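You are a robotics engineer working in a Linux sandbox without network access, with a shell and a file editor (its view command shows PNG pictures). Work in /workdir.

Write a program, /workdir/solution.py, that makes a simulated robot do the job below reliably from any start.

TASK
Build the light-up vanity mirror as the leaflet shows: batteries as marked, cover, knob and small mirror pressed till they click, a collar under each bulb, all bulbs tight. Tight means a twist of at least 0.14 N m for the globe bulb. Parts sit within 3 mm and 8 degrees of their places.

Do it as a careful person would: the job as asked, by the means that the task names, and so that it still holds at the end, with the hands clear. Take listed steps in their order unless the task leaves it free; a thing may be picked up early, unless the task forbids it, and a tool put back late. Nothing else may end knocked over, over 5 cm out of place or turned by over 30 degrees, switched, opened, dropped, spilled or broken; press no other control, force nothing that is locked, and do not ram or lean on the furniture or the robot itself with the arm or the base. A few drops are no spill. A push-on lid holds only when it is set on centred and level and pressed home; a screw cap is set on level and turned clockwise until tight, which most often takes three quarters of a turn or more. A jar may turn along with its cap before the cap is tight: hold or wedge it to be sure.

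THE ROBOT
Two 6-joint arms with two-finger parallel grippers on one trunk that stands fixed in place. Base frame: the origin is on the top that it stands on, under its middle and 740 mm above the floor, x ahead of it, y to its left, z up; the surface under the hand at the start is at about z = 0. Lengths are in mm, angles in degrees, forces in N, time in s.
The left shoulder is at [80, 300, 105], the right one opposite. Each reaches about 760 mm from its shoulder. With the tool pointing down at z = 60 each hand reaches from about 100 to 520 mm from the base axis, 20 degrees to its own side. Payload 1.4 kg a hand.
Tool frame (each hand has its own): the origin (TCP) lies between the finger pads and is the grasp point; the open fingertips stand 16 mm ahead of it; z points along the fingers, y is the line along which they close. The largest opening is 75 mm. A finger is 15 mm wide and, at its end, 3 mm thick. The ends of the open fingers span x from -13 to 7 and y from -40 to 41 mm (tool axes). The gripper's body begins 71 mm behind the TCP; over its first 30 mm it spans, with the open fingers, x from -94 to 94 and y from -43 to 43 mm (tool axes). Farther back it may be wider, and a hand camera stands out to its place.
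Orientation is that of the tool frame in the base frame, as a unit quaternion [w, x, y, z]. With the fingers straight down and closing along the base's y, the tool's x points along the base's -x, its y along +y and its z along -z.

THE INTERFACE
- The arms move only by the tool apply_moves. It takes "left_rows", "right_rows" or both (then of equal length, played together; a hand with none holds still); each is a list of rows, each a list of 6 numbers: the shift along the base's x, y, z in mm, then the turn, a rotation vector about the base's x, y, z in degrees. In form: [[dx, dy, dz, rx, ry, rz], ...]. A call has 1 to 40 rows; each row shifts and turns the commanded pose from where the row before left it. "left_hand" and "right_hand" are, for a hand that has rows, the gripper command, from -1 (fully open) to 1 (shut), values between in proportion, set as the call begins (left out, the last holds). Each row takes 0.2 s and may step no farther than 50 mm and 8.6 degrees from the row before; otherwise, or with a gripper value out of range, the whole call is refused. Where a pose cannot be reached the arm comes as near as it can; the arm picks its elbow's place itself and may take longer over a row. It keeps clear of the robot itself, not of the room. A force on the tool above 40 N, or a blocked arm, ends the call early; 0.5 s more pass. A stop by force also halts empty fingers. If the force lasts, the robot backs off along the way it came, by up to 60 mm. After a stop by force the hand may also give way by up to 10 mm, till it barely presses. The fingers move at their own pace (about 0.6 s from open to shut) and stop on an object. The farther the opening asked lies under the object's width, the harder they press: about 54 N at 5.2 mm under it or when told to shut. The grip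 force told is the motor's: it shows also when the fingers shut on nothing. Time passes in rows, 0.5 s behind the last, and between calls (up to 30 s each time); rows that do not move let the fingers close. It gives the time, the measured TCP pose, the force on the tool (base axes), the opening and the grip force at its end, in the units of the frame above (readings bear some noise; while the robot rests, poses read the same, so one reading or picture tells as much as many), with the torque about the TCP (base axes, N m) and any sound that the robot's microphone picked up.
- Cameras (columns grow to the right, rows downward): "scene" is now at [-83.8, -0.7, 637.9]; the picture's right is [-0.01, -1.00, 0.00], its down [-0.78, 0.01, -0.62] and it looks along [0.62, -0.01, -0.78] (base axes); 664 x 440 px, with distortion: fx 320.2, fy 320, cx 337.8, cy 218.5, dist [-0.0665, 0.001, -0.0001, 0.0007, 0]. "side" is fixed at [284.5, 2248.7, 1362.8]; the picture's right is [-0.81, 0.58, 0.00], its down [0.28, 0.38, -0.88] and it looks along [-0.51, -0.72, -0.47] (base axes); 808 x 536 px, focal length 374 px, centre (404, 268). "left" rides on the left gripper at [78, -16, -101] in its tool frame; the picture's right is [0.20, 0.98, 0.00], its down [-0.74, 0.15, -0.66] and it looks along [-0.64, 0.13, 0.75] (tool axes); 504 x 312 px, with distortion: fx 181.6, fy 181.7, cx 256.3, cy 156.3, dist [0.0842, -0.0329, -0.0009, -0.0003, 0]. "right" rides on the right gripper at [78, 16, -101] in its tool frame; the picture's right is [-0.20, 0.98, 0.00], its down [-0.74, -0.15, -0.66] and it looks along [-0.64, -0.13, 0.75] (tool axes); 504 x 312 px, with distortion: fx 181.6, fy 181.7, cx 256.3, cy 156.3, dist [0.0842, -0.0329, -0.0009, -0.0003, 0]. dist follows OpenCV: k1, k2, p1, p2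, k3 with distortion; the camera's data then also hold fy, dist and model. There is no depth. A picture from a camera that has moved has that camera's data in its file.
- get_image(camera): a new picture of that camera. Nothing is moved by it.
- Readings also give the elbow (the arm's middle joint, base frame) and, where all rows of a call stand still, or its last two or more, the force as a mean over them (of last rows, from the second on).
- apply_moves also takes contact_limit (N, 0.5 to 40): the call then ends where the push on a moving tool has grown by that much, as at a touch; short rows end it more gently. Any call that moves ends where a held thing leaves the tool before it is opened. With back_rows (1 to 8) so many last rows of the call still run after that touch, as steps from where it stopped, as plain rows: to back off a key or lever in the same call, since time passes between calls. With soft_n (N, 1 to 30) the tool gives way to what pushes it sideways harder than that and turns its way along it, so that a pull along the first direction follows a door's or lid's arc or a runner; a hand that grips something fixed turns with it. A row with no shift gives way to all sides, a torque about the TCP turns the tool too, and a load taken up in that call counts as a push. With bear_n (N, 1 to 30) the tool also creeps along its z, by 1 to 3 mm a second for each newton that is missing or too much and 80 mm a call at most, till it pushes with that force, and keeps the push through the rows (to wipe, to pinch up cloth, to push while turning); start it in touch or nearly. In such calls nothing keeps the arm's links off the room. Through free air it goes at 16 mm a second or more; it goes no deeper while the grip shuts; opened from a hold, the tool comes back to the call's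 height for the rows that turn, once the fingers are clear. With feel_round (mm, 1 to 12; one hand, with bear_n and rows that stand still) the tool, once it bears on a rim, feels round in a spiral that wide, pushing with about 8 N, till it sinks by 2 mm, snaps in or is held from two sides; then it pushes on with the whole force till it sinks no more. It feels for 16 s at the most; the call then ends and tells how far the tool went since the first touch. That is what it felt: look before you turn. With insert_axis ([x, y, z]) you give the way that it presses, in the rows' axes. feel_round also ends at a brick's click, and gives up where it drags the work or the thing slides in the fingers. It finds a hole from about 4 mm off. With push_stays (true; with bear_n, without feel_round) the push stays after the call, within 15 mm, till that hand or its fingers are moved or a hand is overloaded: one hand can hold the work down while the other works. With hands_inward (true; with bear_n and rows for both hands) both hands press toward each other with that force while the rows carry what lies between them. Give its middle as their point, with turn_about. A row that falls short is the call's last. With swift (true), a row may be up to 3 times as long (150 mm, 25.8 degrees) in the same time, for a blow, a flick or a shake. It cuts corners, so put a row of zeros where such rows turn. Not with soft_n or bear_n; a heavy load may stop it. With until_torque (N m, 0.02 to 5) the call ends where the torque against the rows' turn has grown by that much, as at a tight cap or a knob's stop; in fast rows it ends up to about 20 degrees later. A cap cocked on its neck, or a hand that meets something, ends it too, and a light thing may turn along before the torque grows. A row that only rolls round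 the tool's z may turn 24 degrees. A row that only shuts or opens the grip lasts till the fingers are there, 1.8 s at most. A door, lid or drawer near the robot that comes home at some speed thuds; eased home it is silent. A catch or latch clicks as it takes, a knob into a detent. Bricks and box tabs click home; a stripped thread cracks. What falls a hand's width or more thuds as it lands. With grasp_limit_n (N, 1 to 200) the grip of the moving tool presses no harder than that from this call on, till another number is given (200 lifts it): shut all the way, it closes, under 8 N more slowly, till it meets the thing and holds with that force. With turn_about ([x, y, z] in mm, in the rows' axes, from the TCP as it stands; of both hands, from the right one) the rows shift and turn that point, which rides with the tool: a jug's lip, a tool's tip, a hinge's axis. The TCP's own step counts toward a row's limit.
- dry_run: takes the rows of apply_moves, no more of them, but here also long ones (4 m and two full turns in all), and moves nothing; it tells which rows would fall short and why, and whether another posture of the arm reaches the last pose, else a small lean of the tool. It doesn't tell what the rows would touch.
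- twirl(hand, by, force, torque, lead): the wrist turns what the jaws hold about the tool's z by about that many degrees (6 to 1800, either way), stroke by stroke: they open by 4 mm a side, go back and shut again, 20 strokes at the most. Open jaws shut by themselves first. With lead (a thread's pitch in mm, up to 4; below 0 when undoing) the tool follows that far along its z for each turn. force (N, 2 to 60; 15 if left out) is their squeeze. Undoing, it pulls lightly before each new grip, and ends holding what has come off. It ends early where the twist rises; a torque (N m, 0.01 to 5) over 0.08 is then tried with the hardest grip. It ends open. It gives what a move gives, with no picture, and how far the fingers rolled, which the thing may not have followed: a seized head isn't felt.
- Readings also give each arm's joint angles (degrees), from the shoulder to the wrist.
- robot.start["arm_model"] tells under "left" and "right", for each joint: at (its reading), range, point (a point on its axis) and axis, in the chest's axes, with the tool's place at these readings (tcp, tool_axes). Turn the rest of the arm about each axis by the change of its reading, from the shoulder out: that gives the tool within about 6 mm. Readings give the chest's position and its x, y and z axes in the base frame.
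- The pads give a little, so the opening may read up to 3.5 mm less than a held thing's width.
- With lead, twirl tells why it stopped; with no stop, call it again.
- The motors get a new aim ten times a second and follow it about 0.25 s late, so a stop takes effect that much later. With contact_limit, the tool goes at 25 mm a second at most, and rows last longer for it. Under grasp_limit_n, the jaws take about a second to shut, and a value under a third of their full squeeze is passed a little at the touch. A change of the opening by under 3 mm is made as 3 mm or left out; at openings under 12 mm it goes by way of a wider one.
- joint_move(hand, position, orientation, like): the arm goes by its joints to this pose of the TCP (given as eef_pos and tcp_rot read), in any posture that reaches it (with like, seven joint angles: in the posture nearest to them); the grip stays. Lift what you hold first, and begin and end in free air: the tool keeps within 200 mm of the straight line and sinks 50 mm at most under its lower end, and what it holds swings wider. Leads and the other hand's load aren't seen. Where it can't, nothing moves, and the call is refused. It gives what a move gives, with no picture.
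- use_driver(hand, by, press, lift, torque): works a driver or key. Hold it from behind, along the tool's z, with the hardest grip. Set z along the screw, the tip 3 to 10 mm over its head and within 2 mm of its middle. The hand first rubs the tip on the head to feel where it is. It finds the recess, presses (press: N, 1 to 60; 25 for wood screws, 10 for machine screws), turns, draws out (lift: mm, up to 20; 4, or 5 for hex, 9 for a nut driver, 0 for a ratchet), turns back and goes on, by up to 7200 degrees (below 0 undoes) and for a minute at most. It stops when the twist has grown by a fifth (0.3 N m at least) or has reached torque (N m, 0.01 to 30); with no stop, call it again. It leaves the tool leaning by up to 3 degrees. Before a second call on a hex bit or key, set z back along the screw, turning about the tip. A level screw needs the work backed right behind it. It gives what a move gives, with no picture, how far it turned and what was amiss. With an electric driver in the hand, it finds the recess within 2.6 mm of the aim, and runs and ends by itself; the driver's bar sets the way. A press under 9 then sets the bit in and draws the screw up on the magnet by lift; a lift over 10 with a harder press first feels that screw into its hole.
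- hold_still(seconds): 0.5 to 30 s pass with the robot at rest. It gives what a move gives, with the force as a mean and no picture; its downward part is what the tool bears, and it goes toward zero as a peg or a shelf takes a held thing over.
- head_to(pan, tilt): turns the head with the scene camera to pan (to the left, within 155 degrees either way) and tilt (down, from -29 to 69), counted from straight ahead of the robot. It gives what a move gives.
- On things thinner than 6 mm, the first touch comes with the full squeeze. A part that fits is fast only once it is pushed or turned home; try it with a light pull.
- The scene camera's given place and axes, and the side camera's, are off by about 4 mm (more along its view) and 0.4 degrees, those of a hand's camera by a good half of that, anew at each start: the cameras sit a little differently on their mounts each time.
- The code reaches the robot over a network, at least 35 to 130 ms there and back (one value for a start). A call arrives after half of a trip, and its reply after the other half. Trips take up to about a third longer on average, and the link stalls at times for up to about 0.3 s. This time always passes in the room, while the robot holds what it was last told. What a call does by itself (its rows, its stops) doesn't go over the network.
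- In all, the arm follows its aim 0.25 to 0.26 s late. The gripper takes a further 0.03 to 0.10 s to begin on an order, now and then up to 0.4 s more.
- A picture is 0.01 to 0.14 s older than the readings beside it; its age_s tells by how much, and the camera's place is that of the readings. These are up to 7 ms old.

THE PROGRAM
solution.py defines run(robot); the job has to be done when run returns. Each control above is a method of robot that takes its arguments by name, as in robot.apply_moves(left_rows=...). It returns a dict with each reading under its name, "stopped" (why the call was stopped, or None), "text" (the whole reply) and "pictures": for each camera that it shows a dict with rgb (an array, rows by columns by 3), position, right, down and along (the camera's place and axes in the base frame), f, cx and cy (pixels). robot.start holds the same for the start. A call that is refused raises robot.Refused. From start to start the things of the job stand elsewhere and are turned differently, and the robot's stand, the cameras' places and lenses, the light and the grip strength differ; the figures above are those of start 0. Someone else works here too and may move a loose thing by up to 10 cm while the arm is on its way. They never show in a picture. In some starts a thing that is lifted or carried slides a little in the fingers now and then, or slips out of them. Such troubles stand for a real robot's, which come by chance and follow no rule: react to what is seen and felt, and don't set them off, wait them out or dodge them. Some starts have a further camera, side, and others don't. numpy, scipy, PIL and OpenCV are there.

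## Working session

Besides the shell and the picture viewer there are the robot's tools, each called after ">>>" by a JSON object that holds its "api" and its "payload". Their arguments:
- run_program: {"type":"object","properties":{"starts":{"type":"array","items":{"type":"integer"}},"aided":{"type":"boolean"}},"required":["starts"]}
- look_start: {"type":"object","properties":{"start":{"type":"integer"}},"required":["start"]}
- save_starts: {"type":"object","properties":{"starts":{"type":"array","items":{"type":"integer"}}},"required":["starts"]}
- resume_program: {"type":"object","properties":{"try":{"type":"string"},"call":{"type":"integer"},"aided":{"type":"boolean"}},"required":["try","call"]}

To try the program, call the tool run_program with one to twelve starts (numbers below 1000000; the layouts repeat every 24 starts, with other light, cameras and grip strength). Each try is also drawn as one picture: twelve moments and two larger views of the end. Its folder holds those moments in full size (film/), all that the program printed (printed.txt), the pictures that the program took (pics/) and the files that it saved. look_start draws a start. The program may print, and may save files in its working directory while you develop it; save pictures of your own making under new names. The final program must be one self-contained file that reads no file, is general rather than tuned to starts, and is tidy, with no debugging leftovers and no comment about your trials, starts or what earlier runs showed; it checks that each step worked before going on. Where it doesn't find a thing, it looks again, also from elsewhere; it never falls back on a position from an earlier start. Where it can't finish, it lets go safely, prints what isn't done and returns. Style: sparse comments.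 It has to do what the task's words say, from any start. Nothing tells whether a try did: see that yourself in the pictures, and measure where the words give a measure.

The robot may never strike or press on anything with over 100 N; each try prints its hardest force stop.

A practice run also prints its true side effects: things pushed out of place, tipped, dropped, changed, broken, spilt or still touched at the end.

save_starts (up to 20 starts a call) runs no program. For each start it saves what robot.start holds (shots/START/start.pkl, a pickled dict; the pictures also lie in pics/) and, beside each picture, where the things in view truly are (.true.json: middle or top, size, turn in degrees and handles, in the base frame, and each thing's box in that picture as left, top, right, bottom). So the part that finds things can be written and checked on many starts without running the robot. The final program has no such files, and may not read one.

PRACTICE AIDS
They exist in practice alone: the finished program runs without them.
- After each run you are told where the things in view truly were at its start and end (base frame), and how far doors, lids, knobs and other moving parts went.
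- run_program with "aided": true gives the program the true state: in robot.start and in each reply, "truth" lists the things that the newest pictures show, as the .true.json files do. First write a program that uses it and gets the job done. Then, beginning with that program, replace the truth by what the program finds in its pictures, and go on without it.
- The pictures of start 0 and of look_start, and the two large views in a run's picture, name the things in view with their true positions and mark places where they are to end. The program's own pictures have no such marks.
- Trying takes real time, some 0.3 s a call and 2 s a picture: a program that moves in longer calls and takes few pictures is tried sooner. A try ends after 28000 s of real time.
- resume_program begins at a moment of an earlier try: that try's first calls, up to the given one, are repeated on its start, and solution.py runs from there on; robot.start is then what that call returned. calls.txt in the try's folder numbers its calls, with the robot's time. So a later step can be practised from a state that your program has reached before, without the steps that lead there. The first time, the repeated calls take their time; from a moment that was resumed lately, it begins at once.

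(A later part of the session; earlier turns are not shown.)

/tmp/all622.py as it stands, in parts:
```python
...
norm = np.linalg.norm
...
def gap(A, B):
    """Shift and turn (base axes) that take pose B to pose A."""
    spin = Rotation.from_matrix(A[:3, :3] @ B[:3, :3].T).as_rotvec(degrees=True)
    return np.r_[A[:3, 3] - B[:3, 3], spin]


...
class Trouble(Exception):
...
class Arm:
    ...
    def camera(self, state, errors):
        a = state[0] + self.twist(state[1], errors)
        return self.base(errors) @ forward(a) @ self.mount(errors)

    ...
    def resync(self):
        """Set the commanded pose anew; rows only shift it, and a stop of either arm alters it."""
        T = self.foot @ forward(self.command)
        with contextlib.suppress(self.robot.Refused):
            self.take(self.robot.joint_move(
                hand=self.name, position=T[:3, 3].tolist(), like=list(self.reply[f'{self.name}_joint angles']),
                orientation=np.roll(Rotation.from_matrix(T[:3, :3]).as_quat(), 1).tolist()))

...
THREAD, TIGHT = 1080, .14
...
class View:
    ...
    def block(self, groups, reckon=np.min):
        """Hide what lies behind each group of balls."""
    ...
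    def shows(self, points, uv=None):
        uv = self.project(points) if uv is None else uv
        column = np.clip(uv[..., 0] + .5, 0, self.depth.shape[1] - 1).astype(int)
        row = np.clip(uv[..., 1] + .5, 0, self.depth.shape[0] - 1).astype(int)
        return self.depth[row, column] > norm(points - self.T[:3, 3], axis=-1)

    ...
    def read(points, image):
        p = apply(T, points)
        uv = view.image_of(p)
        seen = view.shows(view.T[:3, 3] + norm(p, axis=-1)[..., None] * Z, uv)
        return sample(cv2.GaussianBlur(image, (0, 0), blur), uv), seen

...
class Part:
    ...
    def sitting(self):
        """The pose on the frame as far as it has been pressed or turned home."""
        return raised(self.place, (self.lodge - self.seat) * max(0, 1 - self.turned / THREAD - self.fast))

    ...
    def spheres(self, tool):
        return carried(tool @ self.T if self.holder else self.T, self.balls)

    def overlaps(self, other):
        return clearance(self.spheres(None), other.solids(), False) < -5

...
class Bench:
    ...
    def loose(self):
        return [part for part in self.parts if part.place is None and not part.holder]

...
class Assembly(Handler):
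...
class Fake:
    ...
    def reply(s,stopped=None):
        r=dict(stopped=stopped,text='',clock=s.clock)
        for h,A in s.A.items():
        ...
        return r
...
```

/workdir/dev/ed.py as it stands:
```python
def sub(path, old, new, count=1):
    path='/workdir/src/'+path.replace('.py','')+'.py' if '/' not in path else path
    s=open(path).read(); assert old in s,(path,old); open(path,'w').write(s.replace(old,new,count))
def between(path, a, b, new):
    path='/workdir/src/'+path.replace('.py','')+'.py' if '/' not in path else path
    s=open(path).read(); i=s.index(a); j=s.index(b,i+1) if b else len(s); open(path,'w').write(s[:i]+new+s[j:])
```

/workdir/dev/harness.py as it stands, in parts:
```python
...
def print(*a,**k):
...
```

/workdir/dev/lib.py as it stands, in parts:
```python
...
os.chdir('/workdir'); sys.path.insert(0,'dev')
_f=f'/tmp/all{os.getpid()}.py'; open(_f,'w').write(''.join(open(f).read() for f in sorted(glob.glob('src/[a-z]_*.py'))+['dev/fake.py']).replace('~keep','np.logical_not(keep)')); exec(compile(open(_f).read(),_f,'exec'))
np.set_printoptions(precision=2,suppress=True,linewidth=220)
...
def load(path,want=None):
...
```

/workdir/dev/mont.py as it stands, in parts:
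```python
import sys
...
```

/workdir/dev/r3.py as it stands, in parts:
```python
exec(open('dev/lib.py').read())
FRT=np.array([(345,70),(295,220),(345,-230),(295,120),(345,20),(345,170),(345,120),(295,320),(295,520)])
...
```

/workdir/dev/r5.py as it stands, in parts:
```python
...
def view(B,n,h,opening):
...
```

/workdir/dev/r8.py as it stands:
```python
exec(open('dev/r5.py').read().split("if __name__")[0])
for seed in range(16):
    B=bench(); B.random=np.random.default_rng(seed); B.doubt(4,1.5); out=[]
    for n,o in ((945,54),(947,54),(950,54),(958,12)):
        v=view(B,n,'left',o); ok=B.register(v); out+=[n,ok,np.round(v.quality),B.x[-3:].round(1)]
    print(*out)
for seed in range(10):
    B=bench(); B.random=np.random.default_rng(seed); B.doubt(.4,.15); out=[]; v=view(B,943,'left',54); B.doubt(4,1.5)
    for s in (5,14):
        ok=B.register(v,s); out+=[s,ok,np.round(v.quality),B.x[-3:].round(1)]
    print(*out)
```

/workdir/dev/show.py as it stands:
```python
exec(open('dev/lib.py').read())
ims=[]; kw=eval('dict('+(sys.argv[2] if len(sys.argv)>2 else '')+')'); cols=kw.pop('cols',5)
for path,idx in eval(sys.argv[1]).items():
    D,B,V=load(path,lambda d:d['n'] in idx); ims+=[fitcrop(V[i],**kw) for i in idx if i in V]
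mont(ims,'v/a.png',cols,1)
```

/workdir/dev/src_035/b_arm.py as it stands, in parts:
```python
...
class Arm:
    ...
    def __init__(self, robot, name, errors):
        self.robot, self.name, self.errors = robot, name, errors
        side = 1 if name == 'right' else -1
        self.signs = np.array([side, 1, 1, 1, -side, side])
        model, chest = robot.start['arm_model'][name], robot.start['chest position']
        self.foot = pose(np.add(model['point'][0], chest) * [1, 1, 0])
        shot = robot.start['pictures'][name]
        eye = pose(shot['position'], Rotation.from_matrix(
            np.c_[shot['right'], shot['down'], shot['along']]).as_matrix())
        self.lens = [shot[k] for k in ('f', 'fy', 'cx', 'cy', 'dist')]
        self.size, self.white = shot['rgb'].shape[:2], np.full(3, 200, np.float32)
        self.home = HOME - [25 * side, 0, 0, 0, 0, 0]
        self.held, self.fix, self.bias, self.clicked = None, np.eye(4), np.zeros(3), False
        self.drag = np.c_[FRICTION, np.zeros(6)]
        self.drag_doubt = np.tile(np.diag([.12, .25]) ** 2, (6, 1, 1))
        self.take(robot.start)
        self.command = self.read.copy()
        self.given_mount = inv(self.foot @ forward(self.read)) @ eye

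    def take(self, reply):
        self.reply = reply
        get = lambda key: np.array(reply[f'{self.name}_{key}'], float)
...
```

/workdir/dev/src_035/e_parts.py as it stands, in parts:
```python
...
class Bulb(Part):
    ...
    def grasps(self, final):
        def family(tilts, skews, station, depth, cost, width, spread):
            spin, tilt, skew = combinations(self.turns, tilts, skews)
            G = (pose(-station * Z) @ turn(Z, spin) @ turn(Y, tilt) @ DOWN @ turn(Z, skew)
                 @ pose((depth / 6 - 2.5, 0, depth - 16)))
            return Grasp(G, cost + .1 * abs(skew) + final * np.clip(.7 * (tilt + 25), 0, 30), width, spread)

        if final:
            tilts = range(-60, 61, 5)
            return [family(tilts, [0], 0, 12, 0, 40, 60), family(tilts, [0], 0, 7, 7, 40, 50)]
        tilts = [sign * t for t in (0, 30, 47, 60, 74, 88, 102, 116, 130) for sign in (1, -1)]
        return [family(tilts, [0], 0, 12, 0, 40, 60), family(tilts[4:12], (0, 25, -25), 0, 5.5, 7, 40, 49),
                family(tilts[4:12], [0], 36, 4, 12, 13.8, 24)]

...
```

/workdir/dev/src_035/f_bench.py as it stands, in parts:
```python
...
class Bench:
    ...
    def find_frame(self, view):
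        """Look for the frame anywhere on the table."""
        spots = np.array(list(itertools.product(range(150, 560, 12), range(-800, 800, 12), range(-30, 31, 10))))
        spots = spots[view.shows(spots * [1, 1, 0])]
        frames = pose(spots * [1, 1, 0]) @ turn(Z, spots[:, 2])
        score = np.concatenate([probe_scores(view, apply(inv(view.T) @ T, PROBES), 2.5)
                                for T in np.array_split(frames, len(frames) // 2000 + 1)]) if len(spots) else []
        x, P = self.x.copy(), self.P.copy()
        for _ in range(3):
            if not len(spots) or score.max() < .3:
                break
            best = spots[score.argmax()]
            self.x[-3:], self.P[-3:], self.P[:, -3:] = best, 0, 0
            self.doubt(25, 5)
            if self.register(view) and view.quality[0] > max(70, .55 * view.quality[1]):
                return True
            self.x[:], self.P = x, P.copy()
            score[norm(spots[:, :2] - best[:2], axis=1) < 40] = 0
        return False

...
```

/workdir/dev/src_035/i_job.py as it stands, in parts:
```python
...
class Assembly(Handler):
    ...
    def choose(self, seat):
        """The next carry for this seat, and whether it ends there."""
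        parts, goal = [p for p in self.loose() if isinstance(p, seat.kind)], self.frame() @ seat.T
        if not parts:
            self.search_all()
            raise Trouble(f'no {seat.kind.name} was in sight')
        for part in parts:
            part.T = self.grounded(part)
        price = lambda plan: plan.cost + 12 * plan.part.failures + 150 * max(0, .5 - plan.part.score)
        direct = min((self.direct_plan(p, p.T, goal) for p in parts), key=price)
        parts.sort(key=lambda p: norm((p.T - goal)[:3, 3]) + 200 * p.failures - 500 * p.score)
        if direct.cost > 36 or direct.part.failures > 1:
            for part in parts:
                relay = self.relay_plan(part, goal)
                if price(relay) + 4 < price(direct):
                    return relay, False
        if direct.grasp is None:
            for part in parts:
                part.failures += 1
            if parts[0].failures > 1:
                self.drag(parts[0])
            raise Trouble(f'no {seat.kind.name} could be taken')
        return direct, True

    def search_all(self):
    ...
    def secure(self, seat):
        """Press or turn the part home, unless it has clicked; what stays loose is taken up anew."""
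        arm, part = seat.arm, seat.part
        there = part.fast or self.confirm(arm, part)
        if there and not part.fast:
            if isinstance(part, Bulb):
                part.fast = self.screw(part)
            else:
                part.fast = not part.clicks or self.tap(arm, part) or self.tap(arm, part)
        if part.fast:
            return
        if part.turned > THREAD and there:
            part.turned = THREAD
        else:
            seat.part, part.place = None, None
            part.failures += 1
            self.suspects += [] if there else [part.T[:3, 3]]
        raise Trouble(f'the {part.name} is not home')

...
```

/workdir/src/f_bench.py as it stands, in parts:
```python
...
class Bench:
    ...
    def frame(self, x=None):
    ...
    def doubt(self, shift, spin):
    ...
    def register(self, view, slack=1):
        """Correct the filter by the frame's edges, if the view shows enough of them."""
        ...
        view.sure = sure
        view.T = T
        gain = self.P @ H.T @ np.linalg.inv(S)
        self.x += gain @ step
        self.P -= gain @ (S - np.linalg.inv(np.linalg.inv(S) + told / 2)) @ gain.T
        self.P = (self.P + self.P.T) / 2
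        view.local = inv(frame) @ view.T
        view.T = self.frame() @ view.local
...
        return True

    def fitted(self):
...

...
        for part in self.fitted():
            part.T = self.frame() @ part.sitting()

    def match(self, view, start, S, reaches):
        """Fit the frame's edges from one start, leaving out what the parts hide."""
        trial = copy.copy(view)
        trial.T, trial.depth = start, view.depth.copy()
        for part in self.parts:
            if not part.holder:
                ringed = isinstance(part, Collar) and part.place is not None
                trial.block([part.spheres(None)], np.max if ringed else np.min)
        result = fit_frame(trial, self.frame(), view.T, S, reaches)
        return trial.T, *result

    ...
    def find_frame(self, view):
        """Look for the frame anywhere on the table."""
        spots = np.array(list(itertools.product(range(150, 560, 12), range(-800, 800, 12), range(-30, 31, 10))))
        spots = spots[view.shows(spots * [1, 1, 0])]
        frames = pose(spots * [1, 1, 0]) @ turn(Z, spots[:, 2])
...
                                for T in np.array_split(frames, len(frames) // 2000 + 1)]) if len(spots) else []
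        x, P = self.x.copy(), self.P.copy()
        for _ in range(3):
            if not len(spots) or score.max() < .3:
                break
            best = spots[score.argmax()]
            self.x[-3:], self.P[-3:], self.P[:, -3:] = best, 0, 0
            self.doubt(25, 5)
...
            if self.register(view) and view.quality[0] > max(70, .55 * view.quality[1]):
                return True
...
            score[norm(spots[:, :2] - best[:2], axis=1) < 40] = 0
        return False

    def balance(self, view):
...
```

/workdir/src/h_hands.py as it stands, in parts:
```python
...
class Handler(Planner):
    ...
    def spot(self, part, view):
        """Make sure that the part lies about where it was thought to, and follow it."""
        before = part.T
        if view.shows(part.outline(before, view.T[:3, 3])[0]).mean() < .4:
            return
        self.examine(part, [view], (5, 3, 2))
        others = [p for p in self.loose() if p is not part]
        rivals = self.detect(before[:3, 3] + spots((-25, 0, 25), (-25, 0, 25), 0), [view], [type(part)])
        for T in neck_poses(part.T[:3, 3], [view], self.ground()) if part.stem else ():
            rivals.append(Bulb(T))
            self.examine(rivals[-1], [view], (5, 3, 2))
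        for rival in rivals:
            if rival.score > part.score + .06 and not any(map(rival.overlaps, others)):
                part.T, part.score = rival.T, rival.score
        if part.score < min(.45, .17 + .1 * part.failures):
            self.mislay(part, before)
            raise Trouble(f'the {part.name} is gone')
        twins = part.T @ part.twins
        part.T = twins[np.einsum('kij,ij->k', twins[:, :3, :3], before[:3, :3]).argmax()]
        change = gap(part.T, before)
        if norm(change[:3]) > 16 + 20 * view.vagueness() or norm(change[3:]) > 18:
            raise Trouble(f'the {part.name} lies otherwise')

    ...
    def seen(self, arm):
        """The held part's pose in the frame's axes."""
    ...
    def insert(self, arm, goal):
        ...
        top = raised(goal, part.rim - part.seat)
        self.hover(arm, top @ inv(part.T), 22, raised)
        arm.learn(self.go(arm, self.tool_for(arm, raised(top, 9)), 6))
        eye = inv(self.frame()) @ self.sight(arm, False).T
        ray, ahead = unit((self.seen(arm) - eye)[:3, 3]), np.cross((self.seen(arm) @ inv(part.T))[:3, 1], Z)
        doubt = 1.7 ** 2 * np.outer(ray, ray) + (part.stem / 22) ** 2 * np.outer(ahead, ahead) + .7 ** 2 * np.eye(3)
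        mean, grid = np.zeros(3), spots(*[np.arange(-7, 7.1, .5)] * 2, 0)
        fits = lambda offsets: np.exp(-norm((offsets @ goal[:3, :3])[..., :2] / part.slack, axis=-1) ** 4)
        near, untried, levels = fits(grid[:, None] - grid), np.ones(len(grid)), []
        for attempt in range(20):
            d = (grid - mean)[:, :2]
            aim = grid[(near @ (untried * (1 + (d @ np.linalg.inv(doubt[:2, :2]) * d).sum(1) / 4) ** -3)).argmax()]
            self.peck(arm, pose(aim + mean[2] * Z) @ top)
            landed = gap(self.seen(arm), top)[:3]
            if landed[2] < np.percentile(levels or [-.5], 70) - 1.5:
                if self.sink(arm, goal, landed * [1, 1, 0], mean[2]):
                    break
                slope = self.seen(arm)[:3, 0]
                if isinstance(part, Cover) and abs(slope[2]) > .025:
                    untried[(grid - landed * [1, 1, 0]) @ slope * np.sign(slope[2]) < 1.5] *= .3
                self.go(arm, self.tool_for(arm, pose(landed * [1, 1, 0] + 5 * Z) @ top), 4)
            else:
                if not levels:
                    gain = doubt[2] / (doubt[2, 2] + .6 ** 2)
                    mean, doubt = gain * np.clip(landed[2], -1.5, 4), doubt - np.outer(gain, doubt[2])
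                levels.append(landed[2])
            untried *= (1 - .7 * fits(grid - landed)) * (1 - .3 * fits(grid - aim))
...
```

```bash
cd /workdir; python - <<'E'
exec(open('/workdir/dev/ed.py').read())
sub('f_bench','''        for part in self.fitted():
            part.T = self.frame() @ part.sitting()
''','''        self.follow()
''')
sub('f_bench','''    def match(self''','''    def follow(self):
        for part in self.fitted():
            part.T = self.frame() @ part.sitting()

    def match(self''')
sub('f_bench','''            self.doubt(25, 5)
''','''            self.doubt(25, 5)
            self.follow()
''')
sub('f_bench','''            self.x[:], self.P = x, P.copy()
''','''            self.x[:], self.P, view.local, view.sure = x, P.copy(), None, False
            self.follow()
''')
E
sed -n '/def register/,/def balance/p' src/f_bench.py; python dev/r8.py | tail -12; python dev/r3.py /tmp/new.pkl; sed "s#'src/\[a-z\]_\*.py'#'dev/src_035/[a-z]_*.py'#" dev/lib.py > /tmp/lib_old.py; sed "s#dev/lib.py#/tmp/lib_old.py#" dev/r3.py > /tmp/r3o.py; python /tmp/r3o.py /tmp/old.pkl
```

```text
    def register(self, view, slack=1):
        """Correct the filter by the frame's edges, if the view shows enough of them."""
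        arm, frame = view.arm, self.frame()
        slots = np.r_[self.slots[arm.name], np.arange(len(self.x) - 3, len(self.x))]
        self.P[slots[:6], slots[:6]] += .012 ** 2
        self.doubt(.05, .02)
        seen_as = lambda x: frame @ inv(self.frame(x[-3:])) @ arm.camera(view.state, x[:-3])
        view.T = guess = seen_as(self.x[slots])
        view.local, view.sure = None, False
        H = np.zeros((6, len(self.x)))
        H[:, slots] = np.array([gap(seen_as(self.x[slots] + .01 * e), guess) for e in np.eye(len(slots))]).T / .01
        slack = max(slack, min(14, 30 * view.vagueness()))
        S = H @ self.P @ H.T + (slack * np.diag([.3] * 3 + [.07] * 3)) ** 2
        probes = apply(frame, PROBES)
        shown = view.shows(probes)
        if shown.sum() < 25:
            return False
        steps = self.random.multivariate_normal(np.zeros(6), S, 12)
        blur = np.mean([norm(view.project(probes[shown], moved(guess, s)) - view.project(probes[shown]), axis=1)
                        for s in steps])
        trial = copy.copy(view)
        trial.depth = view.depth.copy()
        trial.block([arm.held.spheres(arm.tool())] if arm.held else [])
        starts = [guess] + ([moved(guess, self.search(trial, S))] if blur > 4 else [])
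        fits = [self.match(trial, start, S, (5, 3, 2, 2) if blur > 1.5 else (3, 2, 2)) for start in starts]
        T, told, good, total = max(fits, key=lambda fit: (fit[2] ** 2 / (fit[3] + 5)).sum())
        step = gap(T, guess)
        view.quality = good.sum(), total.sum(), step @ np.linalg.solve(S, step)
        view.ways = good, total, blur, norm(apply(T @ inv(guess), probes[shown]) - probes[shown], axis=1).mean()
        shift = norm(apply(T @ inv(guess), probes[shown]) - probes[shown], axis=1).mean()
        fair = good.sum() > max(20, .4 * total.sum()) and (good > .25 * (total - 3)).all()
        sure = good.sum() > .5 * total.sum() and (good > np.maximum(12, .45 * total)).all()
        if not (sure or fair and shift < 5) or view.quality[2] > 45:
            return False
        view.sure = sure
        view.T = T
        gain = self.P @ H.T @ np.linalg.inv(S)
        self.x += gain @ step
        self.P -= gain @ (S - np.linalg.inv(np.linalg.inv(S) + told / 2)) @ gain.T
        self.P = (self.P + self.P.T) / 2
        view.local = inv(frame) @ view.T
        view.T = self.frame() @ view.local
        self.follow()
        return True

    def fitted(self):
        return [part for part in self.parts if part.place is not None]

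    def follow(self):
        for part in self.fitted():
            part.T = self.frame() @ part.sitting()

    def match(self, view, start, S, reaches):
        """Fit the frame's edges from one start, leaving out what the parts hide."""
        trial = copy.copy(view)
        trial.T, trial.depth = start, view.depth.copy()
        for part in self.parts:
            if not part.holder:
                ringed = isinstance(part, Collar) and part.place is not None
                trial.block([part.spheres(None)], np.max if ringed else np.min)
        result = fit_frame(trial, self.frame(), view.T, S, reaches)
        return trial.T, *result

    def search(self, view, S):
        """A rough camera correction, by ever narrower random draws."""
        mean, spread = np.zeros(6), S * 1.5
        for blur, count in ((3, 2500), (2, 1000), (1.5, 600), (1, 600)):
            steps = self.random.multivariate_normal(mean, spread, count)
            score = probe_scores(view, inv(moved(view.T, steps)) @ self.frame(), self.fitted(), blur)
            top = steps[np.argsort(-score)[:14]]
            mean, spread = top[0], np.cov(top.T) * .6 + spread * .03
        return mean

    def find_frame(self, view):
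        """Look for the frame anywhere on the table."""
        spots = np.array(list(itertools.product(range(150, 560, 12), range(-800, 800, 12), range(-30, 31, 10))))
        spots = spots[view.shows(spots * [1, 1, 0])]
        frames = pose(spots * [1, 1, 0]) @ turn(Z, spots[:, 2])
        score = np.concatenate([probe_scores(view, inv(view.T) @ T, self.fitted(), 2.5)
                                for T in np.array_split(frames, len(frames) // 2000 + 1)]) if len(spots) else []
        x, P = self.x.copy(), self.P.copy()
        for _ in range(3):
            if not len(spots) or score.max() < .3:
                break
            best = spots[score.argmax()]
            self.x[-3:], self.P[-3:], self.P[:, -3:] = best, 0, 0
            self.doubt(25, 5)
            self.follow()
            if self.register(view) and view.quality[0] > max(70, .55 * view.quality[1]):
                return True
            self.x[:], self.P, view.local, view.sure = x, P.copy(), None, False
            self.follow()
            score[norm(spots[:, :2] - best[:2], axis=1) < 40] = 0
        return False

    def balance(self, view):
945 True [76. 67.  0.] [351.7  73.    0.9] 947 True [42. 52. 13.] [352.1  75.2   1. ] 950 False [28. 54.  2.] [352.1  75.2   1. ] 958 True [101. 108.   3.] [351.9  75.    1. ]
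945 True [76. 67.  0.] [351.7  73.    0.9] 947 True [42. 52. 13.] [352.1  75.2   1. ] 950 False [28. 54.  2.] [352.1  75.2   1. ] 958 True [101. 108.   3.] [351.9  75.    1. ]
5 True [51. 57.  0.] [353.   74.3   1. ] 14 True [52. 57.  0.] [353.1  74.3   1. ]
5 True [51. 57.  0.] [353.   74.3   1. ] 14 True [52. 57.  0.] [353.1  74.3   1. ]
5 True [51. 57.  0.] [353.   74.3   1. ] 14 True [52. 57.  0.] [353.1  74.3   1. ]
5 True [51. 57.  0.] [353.   74.3   1. ] 14 True [52. 57.  0.] [353.1  74.3   1. ]
5 True [51. 57.  0.] [353.   74.3   1. ] 14 True [52. 57.  0.] [353.1  74.3   1. ]
5 True [51. 57.  0.] [353.   74.3   1. ] 14 True [52. 57.  0.] [353.1  74.3   1. ]
5 True [51. 57.  0.] [353.   74.3   1. ] 14 True [52. 57.  0.] [353.1  74.3   1. ]
5 True [51. 57.  0.] [353.   74.3   1. ] 14 True [52. 57.  0.] [353.1  74.3   1. ]
5 True [51. 57.  0.] [353.   74.3   1. ] 14 True [52. 57.  0.] [353.1  74.3   1. ]
5 True [51. 57.  0.] [353.   74.3   1. ] 14 True [52. 57.  0.] [353.1  74.3   1. ]
Battery 59 ok 0.98 ok2 1.00 share 0.71 tot 91 xy err med 0.97 p90 2.19 z 1.10 2.09
Cover 54 ok 0.83 ok2 0.83 share 0.73 tot 80 xy err med 2.64 p90 5.62 z 1.98 3.08
Knob 12 ok 1.00 ok2 1.00 share 0.70 tot 92 xy err med 0.43 p90 1.10 z 0.61 1.62
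Mirror 9 ok 1.00 ok2 1.00 share 0.79 tot 144 xy err med 0.52 p90 0.91 z 1.08 1.98
Collar 109 ok 1.00 ok2 1.00 share 0.75 tot 95 xy err med 0.78 p90 1.61 z 0.82 1.81
Bulb 122 ok 0.93 ok2 0.93 share 0.71 tot 64 xy err med 1.30 p90 3.68 z 0.52 0.99
Battery 59 ok 0.98 ok2 0.98 share 0.71 tot 91 xy err med 0.97 p90 2.19 z 1.13 2.09
Cover 54 ok 0.81 ok2 0.81 share 0.72 tot 80 xy err med 2.64 p90 5.62 z 1.98 3.08
Knob 12 ok 1.00 ok2 1.00 share 0.70 tot 92 xy err med 0.43 p90 1.10 z 0.61 1.62
Mirror 9 ok 1.00 ok2 1.00 share 0.79 tot 144 xy err med 0.52 p90 0.91 z 1.08 1.98
Collar 109 ok 0.99 ok2 0.99 share 0.75 tot 95 xy err med 0.78 p90 1.61 z 0.82 1.81
Bulb 122 ok 0.93 ok2 0.93 share 0.71 tot 64 xy err med 1.32 p90 3.68 z 0.52 0.99
```

```bash
cd /workdir; cat > dev/r11.py <<'E'
# replay of the calibration and survey views
import sys
exec(open(sys.argv[1]).read())
for path in ['34/7','34/11','34/18','34/20','35/50','35/53','35/54','30/13','30/23','29/17']:
    d='runs/%03d_start%s'%(int(path.split('/')[0]),path.split('/')[1])
    first=min(int(os.path.basename(f).split('.')[0]) for f in glob.glob(d+'/*.state'))
    D,B0,V=load(path,lambda d:d['n']<=first)
    R=Fake(int(path.split('/')[1])); R.start=pickle.load(open(d+'/start.pkl','rb')); B=Assembly(R); out=''; found=False
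    for i,v in V.items():
        was=v.local is not None; v.arm=B.arms[v.arm.name=='right']; v.T=v.arm.camera(v.state,v.arm.errors)
        if not found: ok=found=B.find_frame(v)
        else: ok=B.register(v)
        if ok and len(out)<14: B.balance(v)
        out+={(1,1):'S' if getattr(v,'sure',0) else '+',(1,0):'x',(0,1):'N',(0,0):'.'}[was,bool(ok)]
    print(path,out,B.x[-3:],pickle.load(open(f'{d}/{first}.state','rb'))['x'][-3:],flush=True)
E
python dev/r11.py dev/lib.py; python dev/r11.py /tmp/lib_old.py
```

```text
34/7 SSSSSSSSS+SS...+.SN..S.SS..S [332.88  70.15  -0.14] [332.69  70.05  -0.15]
34/11 SSSSSSSSSSSS....SS+.+SS+.SS. [337.75 173.06   0.36] [338.05 172.45   0.25]
34/18 .SSSSSSSSSSSS..SSSS+..S. [298.27 517.48  -0.76] [298.47 517.39  -0.78]
34/20 SSSSSSSSS+SS.SS.SSS...SSS.. [341.81  65.65  -0.7 ] [341.77  65.68  -0.69]
35/50 ..SSSSSSSSSSSS...SS..SSSS.SS. [ 333.72 -230.45   -0.01] [ 333.76 -230.4     0.  ]
35/53 SSSSSSSSSSSS.S..SS...S..+S. [330.1   19.34  -0.18] [330.1   19.37  -0.17]
35/54 SSSSSSSSSSSS..S.S...SS+S..SS [335.29 172.6   -0.17] [334.87 173.27  -0.02]
30/13 SSSSSSSSSSSS..SS+SSSS+.... [ 350.9  -227.99    0.24] [ 350.89 -227.99    0.23]
30/23 ......S.SSSSSSSSSSS...SS..+.S. [281.09 514.37   0.02] [281.05 514.52   0.04]
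29/17 SSSSSSSSSSSS.....S.S.S.S [281.36 317.75  -0.92] [281.94 317.12  -0.81]
34/7 ++++++++++++...+.+N..+.++..+ [332.89  70.11  -0.15] [332.69  70.05  -0.15]
34/11 ++++++++++++....+++.++++.++. [337.72 173.09   0.37] [338.05 172.45   0.25]
34/18 .++++++++++++..+++++..+. [298.27 517.48  -0.76] [298.47 517.39  -0.78]
34/20 ++++++++++++.++.+++...+++.. [341.82  65.59  -0.71] [341.77  65.68  -0.69]
35/50 ..++++++++++++...++..++++.++. [ 333.72 -230.45   -0.01] [ 333.76 -230.4     0.  ]
35/53 ++++++++++++.+..++...+..++. [330.09  19.4   -0.16] [330.1   19.37  -0.17]
35/54 ++++++++++++..+.+...++++..++ [335.29 172.61  -0.17] [334.87 173.27  -0.02]
30/13 ++++++++++++..++++++++.... [ 350.89 -228.      0.23] [ 350.89 -227.99    0.23]
30/23 ......+.+++++++++++...++..+.+. [281.08 514.37   0.02] [281.05 514.52   0.04]
29/17 ++++++++++++.....+.+.+.+ [281.39 317.72  -0.93] [281.94 317.12  -0.81]
```

```bash
cd /workdir; grep -n -B4 "is gone" runs/035_start50/log.txt runs/035_start53/log.txt runs/035_start54/log.txt runs/034_*/log.txt | grep -E "spot|gone" | cut -c1-170
```

```text
runs/035_start50/log.txt-154-  spot 385 0.56 [-254.   230.5    8.2] t1 true [-252, 233, 9] y-38 t0
runs/035_start50/log.txt-155-  spot 387 0.13 [-239.   225.6   15.8] t5 true [-252, 233, 9] y-38 t0
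runs/035_start50/log.txt:156:PRINT trying again: the collar is gone
runs/035_start50/log.txt-161-  spot 412 0.63 [-254.4  231.9    8.2] t1 true [-252, 233, 9] y-38 t0
runs/035_start50/log.txt-162-  spot 414 0.11 [-251.1  231.8   10. ] t0 true [-252, 233, 9] y-38 t0
runs/035_start50/log.txt:163:PRINT trying again: the collar is gone
runs/035_start50/log.txt-166-  spot 432 0.61 [-254.2  231.5    8.8] t1 true [-252, 233, 9] y-38 t0
runs/035_start50/log.txt-167-  spot 434 0.13 [-251.9  231.5   10. ] t1 true [-252, 233, 9] y-38 t0
runs/035_start50/log.txt:168:PRINT trying again: the collar is gone
runs/035_start50/log.txt-171-  spot 452 0.65 [-254.3  231.7    8.4] t1 true [-252, 233, 9] y-38 t0
runs/035_start50/log.txt-172-  spot 454 0.14 [-251.3  231.3   10. ] t1 true [-252, 233, 9] y-38 t0
runs/035_start50/log.txt:173:PRINT trying again: the collar is gone
runs/035_start53/log.txt-305-  spot 1043 0.83 [ -22.  -195.1   22.6] t73 true [-24, -198, 25] y140 t74
runs/035_start53/log.txt-306-  spot 1045 0.41 [ -22.2 -196.5   24.8] t73 true [-24, -198, 25] y140 t74
runs/035_start53/log.txt:307:PRINT trying again: the bulb is gone
runs/035_start54/log.txt-4-  spot 68 0.74 [ -29.9 -305.     4.5] t7 true [-26, -300, 15] y-161 t0
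runs/035_start54/log.txt-5-  spot 70 0.01 [ -21.3 -300.7   14.4] t0 true [-33, -340, 15] y12 t0
runs/035_start54/log.txt:6:PRINT trying again: the battery is gone
runs/034_start18/log.txt-76-  spot 261 0.67 [ -37.9 -290.4   16.2] t0 true [-39, -291, 16] y68 t0
runs/034_start18/log.txt-77-  spot 263 0.02 [ -36.  -295.8   16.1] t0 true [-63, -343, 16] y61 t0
runs/034_start18/log.txt:78:PRINT trying again: the knob is gone
runs/034_start20/log.txt-96-  spot 274 0.83 [ 32.7 333.   16.4] t1 true [33, 333, 17] y84 t0
runs/034_start20/log.txt-97-  spot 276 0.00 [ 35.  334.4  17.1] t0 true [100, 365, 17] y94 t0
runs/034_start20/log.txt:98:PRINT trying again: the collar is gone
runs/034_start20/log.txt-279-  spot 932 0.06 [-43.3 204.   24.1] t73 true [-76, 196, 32] y-113 t47
runs/034_start20/log.txt:280:PRINT trying again: the bulb is gone
runs/034_start20/log.txt-333-  spot 1130 0.39 [-54.9 175.3  25. ] t73 true [-75, 196, 32] y-112 t47
runs/034_start20/log.txt:334:PRINT trying again: the bulb is gone
```

```bash
cd /workdir; python dev/show.py "{'35/50':[385,387,412,414,432,434]}" "scale=1.5,full=True,cols=2"
```

```text
(no output)
```

View /workdir/v/a.png

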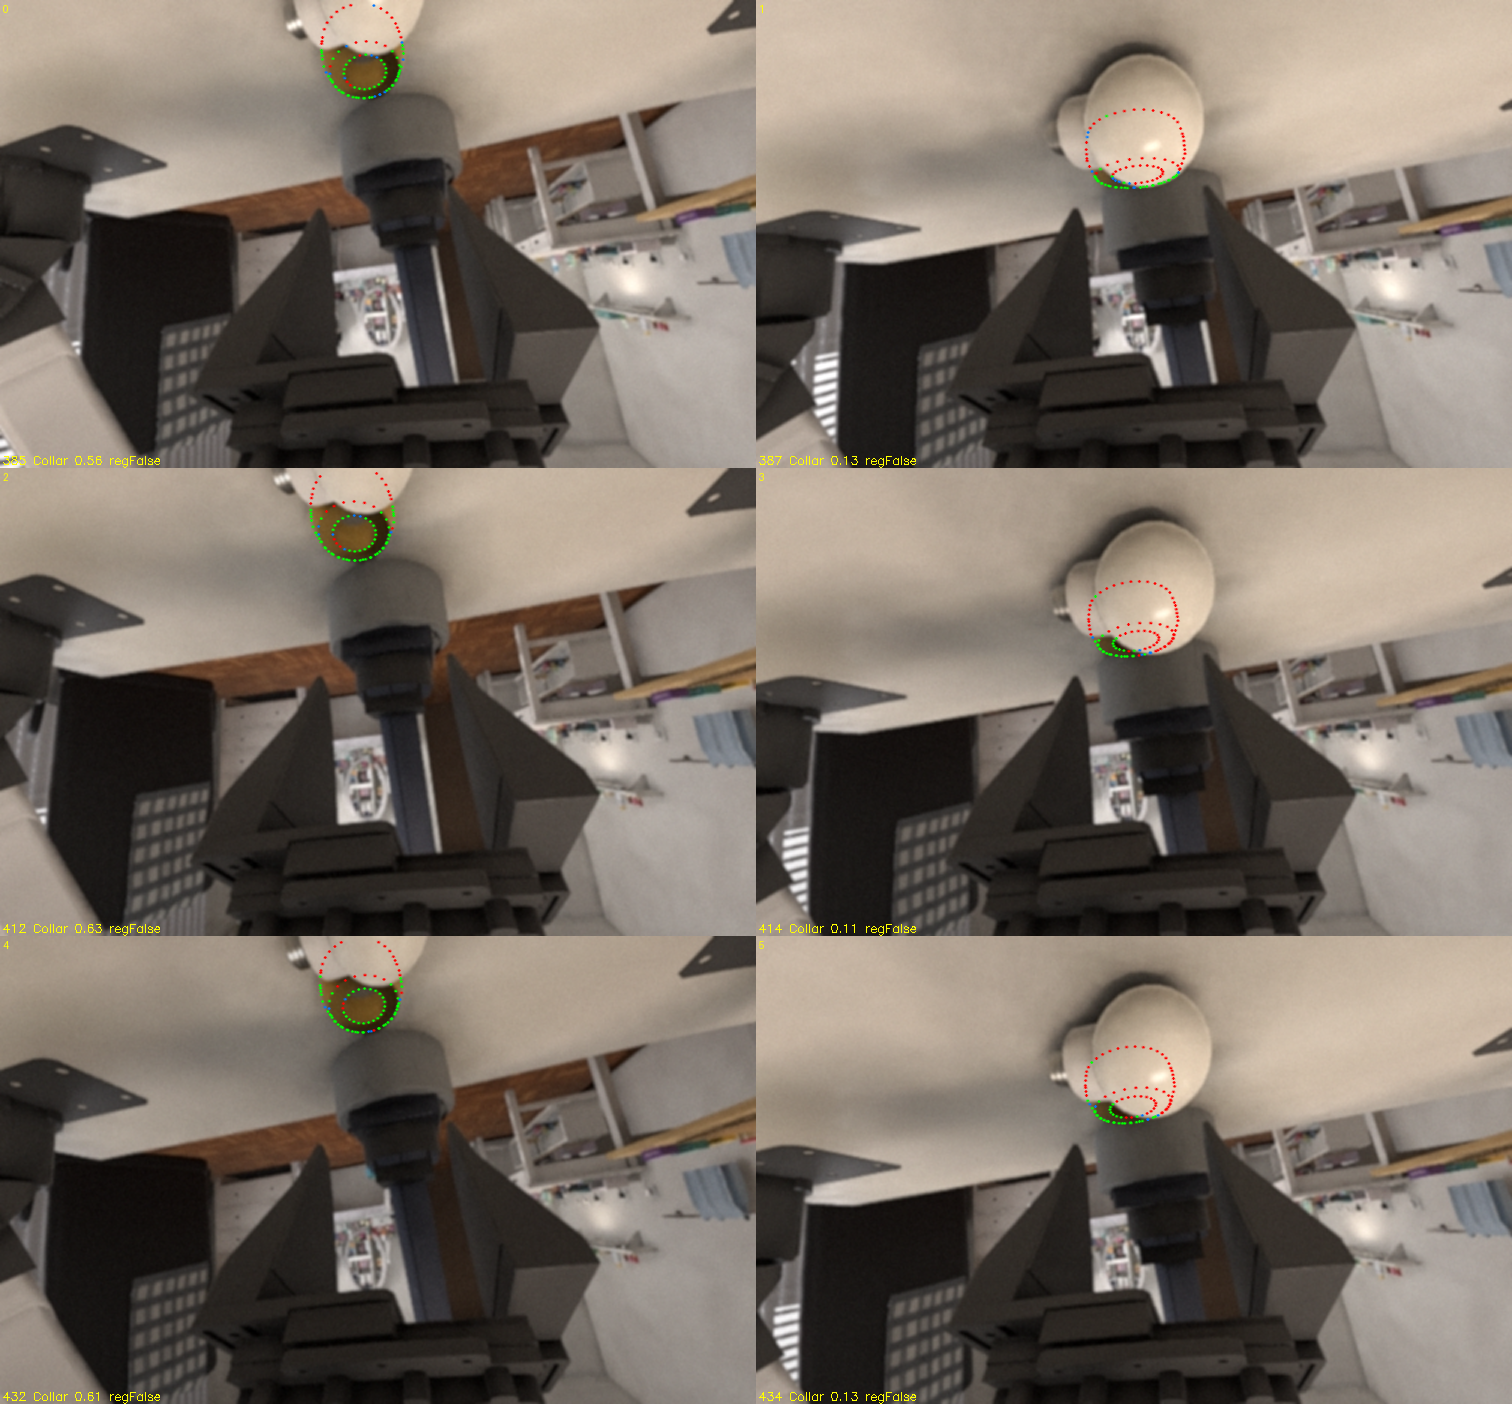

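```bash
cd /workdir; grep -n -B3 -A3 "out of reach" runs/035_start5[034]/log.txt | cut -c1-330 | sed 's#runs/035_start##' | head -90
```

```text
50/log.txt-263-    go [  26.3 -138.    87.    59.7    0.7] [2.4, -1.8, 4.0]
50/log.txt-264-  sight 844 [  25.9 -138.5   74. ] lean 1.6 true [26, -138, 73] y-118 t0 | 45/69 0.40
50/log.txt-265-  confirm 849 True 0.60 [0.4 0.4 1.1] 4.7 true [26, -138, 73] y-118 t0
50/log.txt:266:   call 898 apply_moves {'right hand out of reach, approached as far as the arm can': "row 1 (row 1: the arm can't take that pose from this posture; short by 0.0 mm and 3.0 degrees)"}
50/log.txt:267:PRINT trying again: the right arm was stopped: out of reach
50/log.txt-268-  resync left [ 0.6 -0.2 -0.5  0.3  0.   0.3] lead [ 0.4 -0.  -0.2  0.4 -0.3  0.2] 0.7s
50/log.txt-269-  resync right [-0.1  2.3 -2.8  0.2  0.1 -0.1] lead [-0.1  0.7 -0.9  0.5  0.1 -0.1] 0.8s
50/log.txt-270-  confirm 905 True 0.57 [-0.4 -0.5  0.1] 1.3 true [26, -138, 65] y-117 t0
--
53/log.txt-180-== seat 13 bulb call 484 clock 824.7 frame [330.2  18.5  -0.3]
53/log.txt-181-PLAN bulb right cost 34 spread 60 tilts 18 55 [ 201.2 -394.9   31.5   90.4   72.6] -> [  97. -138.   78.] 1s call 484
53/log.txt-182-  resync right [-0.4 -0.4  0.3 -0.2  0.1  0.2] lead [-0.   0.3 -0.4 -0.3 -0.1  0.1] 0.7s
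53/log.txt:183:   call 488 apply_moves {'right hand out of reach, approached as far as the arm can': "row 1 (row 1: the arm can't take that pose from this posture; short by 0.0 mm and 4.0 degrees)"}
53/log.txt:184:PRINT trying again: the right arm was stopped: out of reach
53/log.txt-185-  resync right [ -0.5   2.4 -10.4   1.6  -0.    0.1] lead [ 0.2  0.9  0.1  3.8 -0.  -0. ] 0.9s
53/log.txt-186-RELAY bulb right cost 42 spread 24 tilts 1 0 [   9.7 -195.    28.5   -3.3   72.8] -> [ -39.2 -378.8   28. ] 9s call 495
53/log.txt-187-  spot 500 0.61 [  -1.4 -194.9   24. ] t73 true [-3, -195, 25] y177 t74
--
53/log.txt-189-PRINT trying again: no hold on the bulb
53/log.txt-190-SCAN 112 call 524 bul73(5,-196,29) bul48(152,-278,30)
53/log.txt-191-PLAN bulb right cost 35 spread 60 tilts 18 55 [ 200.1 -395.4   31.5   90.3   72.6] -> [  97. -138.   78.] 1s call 524
53/log.txt:192:   call 527 apply_moves {'right hand out of reach, approached as far as the arm can': "row 1 (row 1: the arm can't take that pose from this posture; short by 0.0 mm and 3.0 degrees)"}
53/log.txt:193:PRINT trying again: the right arm was stopped: out of reach
53/log.txt-194-  resync right [-0.5  1.7 -7.6  0.6 -0.1  0. ] lead [ 0.4  1.4 -1.4  3.7  0.   0. ] 0.9s
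53/log.txt-195-RELAY bulb right cost 31 spread 60 tilts 14 0 [ 152.3 -277.8   29.8  158.8   72.1] -> [ -40.4 -379.    28. ] 10s call 534
53/log.txt-196-  spot 539 0.73 [ 143.7 -270.1   23.8] t73 true [143, -272, 25] y149 t74
--
53/log.txt-205-PLAN bulb right cost 33 spread 60 tilts 23 50 [-220.7 -139.3   20.   154.    73.5] -> [  97. -138.   78.] 1s call 564
53/log.txt-206-  spot 569 0.70 [-222.2 -149.7   15.9] t73 true [-222, -149, 16] y24 t74
53/log.txt-207-  spot 571 0.80 [-222.3 -149.8   16.4] t74 true [-222, -149, 16] y24 t74
53/log.txt:208:   call 572 apply_moves {'right hand out of reach, approached as far as the arm can': "row 4 (row 4: the arm would meet the robot's body; short by 5.0 mm and 0.0 degrees)"}
53/log.txt:209:PRINT trying again: the right arm was stopped: out of reach
53/log.txt-210-  resync right [ 0.2 -0.9 -0.7  0.5 -0.1 -0.2] lead [-0.1 -0.6 -0.5  0.6 -0.1 -0. ] 0.8s
53/log.txt-211-SCAN 947 call 616 bul67(153,-277,30) bul67(156,289,28) bul66(201,-395,30) bul65(5,-196,29) bul58(-222,-137,20)
53/log.txt-212-RELAY bulb left cost 40 spread 60 tilts 14 0 [ 156.3  289.2   28.3 -123.4   72.1] -> [-200.4  -19.2   20. ] 27s call 616
--
53/log.txt-249-== seat 15 bulb call 795 clock 1579.0 frame [330.7  18.8  -0.3]
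53/log.txt-250-RELAY bulb right cost 35 spread 60 tilts 0 0 [ 153.5 -276.7   29.5  -30.4   73.8] -> [ -39.4 -379.1   28. ] 19s call 795
53/log.txt-251-  resync right [-0.1 -0.4  0.4  0.3 -0.4  0.1] lead [ 0.2 -0.4  0.5  0.1 -0.6 -0. ] 0.7s
53/log.txt:252:   call 799 apply_moves {'right hand out of reach, approached as far as the arm can': "row 1 (row 1: the arm can't take that pose from this posture; short by 0.0 mm and 4.0 degrees)"}
53/log.txt:253:PRINT trying again: the right arm was stopped: out of reach
53/log.txt-254-PLAN bulb right cost 39 spread 60 tilts 18 55 [ 201.6 -393.9   30.1   90.    73. ] -> [  26. -138.   78.] 28s call 805
53/log.txt-255-  resync right [-0.4 -0.2  0.2 -0.1 -0.  -0.3] lead [-0.  -0.4  0.5 -0.7 -0.5 -0.1] 0.8s
53/log.txt-256-  spot 810 0.82 [ 204.9 -415.5   28.9] t73 true [201, -408, 25] y-88 t74
--
53/log.txt-298-  shut 38.2 z 39.8 [-1.3  1.1  1.3]
53/log.txt-299-  weigh 1018 [-0.6 -0.3 -0.8  1.2  0.5  1.1] 0.21 38.0
53/log.txt-300-  weigh 1020 [  6.3  -1.2   7.1 -93.2 -10.  -12.8] 0.51 38.0
53/log.txt:301:PRINT trying again: out of reach
53/log.txt-302-SCAN 113 call 1039 bul76(-12,-191,30)
53/log.txt-303-RELAY bulb right cost 68 spread 49 tilts 33 15 [ -11.8 -190.9   29.7   32.2   73.3] -> [ -38.2 -378.8   28. ] 10s call 1039
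53/log.txt-304-  resync right [-0.2 -0.1  0.2 -0.4 -0.  -0.1] lead [-0.4 -0.4  0.4 -0.9 -0.  -2.4] 13.4s
```

```bash
cd /workdir; python - <<'E'
exec(open('/workdir/dev/ed.py').read())
sub('b_arm','''                self.command = self.read.copy()
                raise Trouble(f'the {self.name} arm was stopped: {self.reply["stopped"] or "out of reach"}')
''','''                self.command = self.read.copy()
                if self.reply['stopped'] or abs(np.array(rows)).max() > 1e-3:
                    raise Trouble(f'the {self.name} arm was stopped: {self.reply["stopped"] or "out of reach"}')
                self.resync()
''')
sub('e_parts','36, 4, 12, 13.8, 24','36, 4, 12, 12.8, 24')
sub('h_hands','''        before = part.T
        if view.shows(part.outline''','''        before, others = part.T, [p for p in self.parts if p is not part and not p.holder]
        view.block(p.spheres(None) for p in others if p.score > .5 and not p.overlaps(part))
        if view.shows(part.outline''')
sub('h_hands','''        others = [p for p in self.loose() if p is not part]
''','')
sub('i_job','''        if part.turned > THREAD and there:
            part.turned = THREAD
        else:
            seat.part, part.place = None, None
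            part.failures += 1
            self.suspects''','''        part.failures += 1
        if part.turned > THREAD and there:
            part.turned = THREAD
        elif not part.turned or part.failures > 3:
            seat.part, part.place = None, None
            self.suspects''')
sub('h_hands','''            landed = gap(self.seen(arm), top)[:3]
''','''            landed = gap(self.seen(arm), top)[:3]
            blocked += landed[2] > 7 or norm((landed - aim)[:2]) > 9
            if blocked > 2:
                self.suspects.append((self.frame() @ goal)[:3, 3])
                raise Trouble(f'something is in the way of the {part.name}')
''')
sub('h_hands','near, untried, levels = fits(grid[:, None] - grid), np.ones(len(grid)), []','near, untried, levels, blocked = fits(grid[:, None] - grid), np.ones(len(grid)), [], 0')
E
sed -n 292,303p runs/035_start53/log.txt | cut -c1-200; python dev/show.py "{'35/53':[1011,1013,1018,1020]}" "scale=1.5,full=True,cols=2"
```

```text
PRINT trying again: no hold on the bulb
  resync left [ 0.5 -0.1  0.1 -0.1  0.   0.1] lead [-0.  -0.4  0.3 -0.6 -0.1 -0. ] 0.7s
SCAN 113 call 1007 bul75(3,-190,29)
RELAY bulb right cost 81 spread 49 tilts 33 15 [   3.5 -190.1   28.9   -0.    73.3] -> [ -38.5 -378.7   28. ] 11s call 1007
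  spot 1011 0.84 [  -7.5 -188.1   22.2] t72 true [-10, -191, 25] y105 t74
  spot 1013 0.71 [  -7.9 -189.1   24. ] t74 true [-10, -191, 25] y105 t74
  shut 38.2 z 39.8 [-1.3  1.1  1.3]
  weigh 1018 [-0.6 -0.3 -0.8  1.2  0.5  1.1] 0.21 38.0
  weigh 1020 [  6.3  -1.2   7.1 -93.2 -10.  -12.8] 0.51 38.0
PRINT trying again: out of reach
SCAN 113 call 1039 bul76(-12,-191,30)
RELAY bulb right cost 68 spread 49 tilts 33 15 [ -11.8 -190.9   29.7   32.2   73.3] -> [ -38.2 -378.8   28. ] 10s call 1039
```

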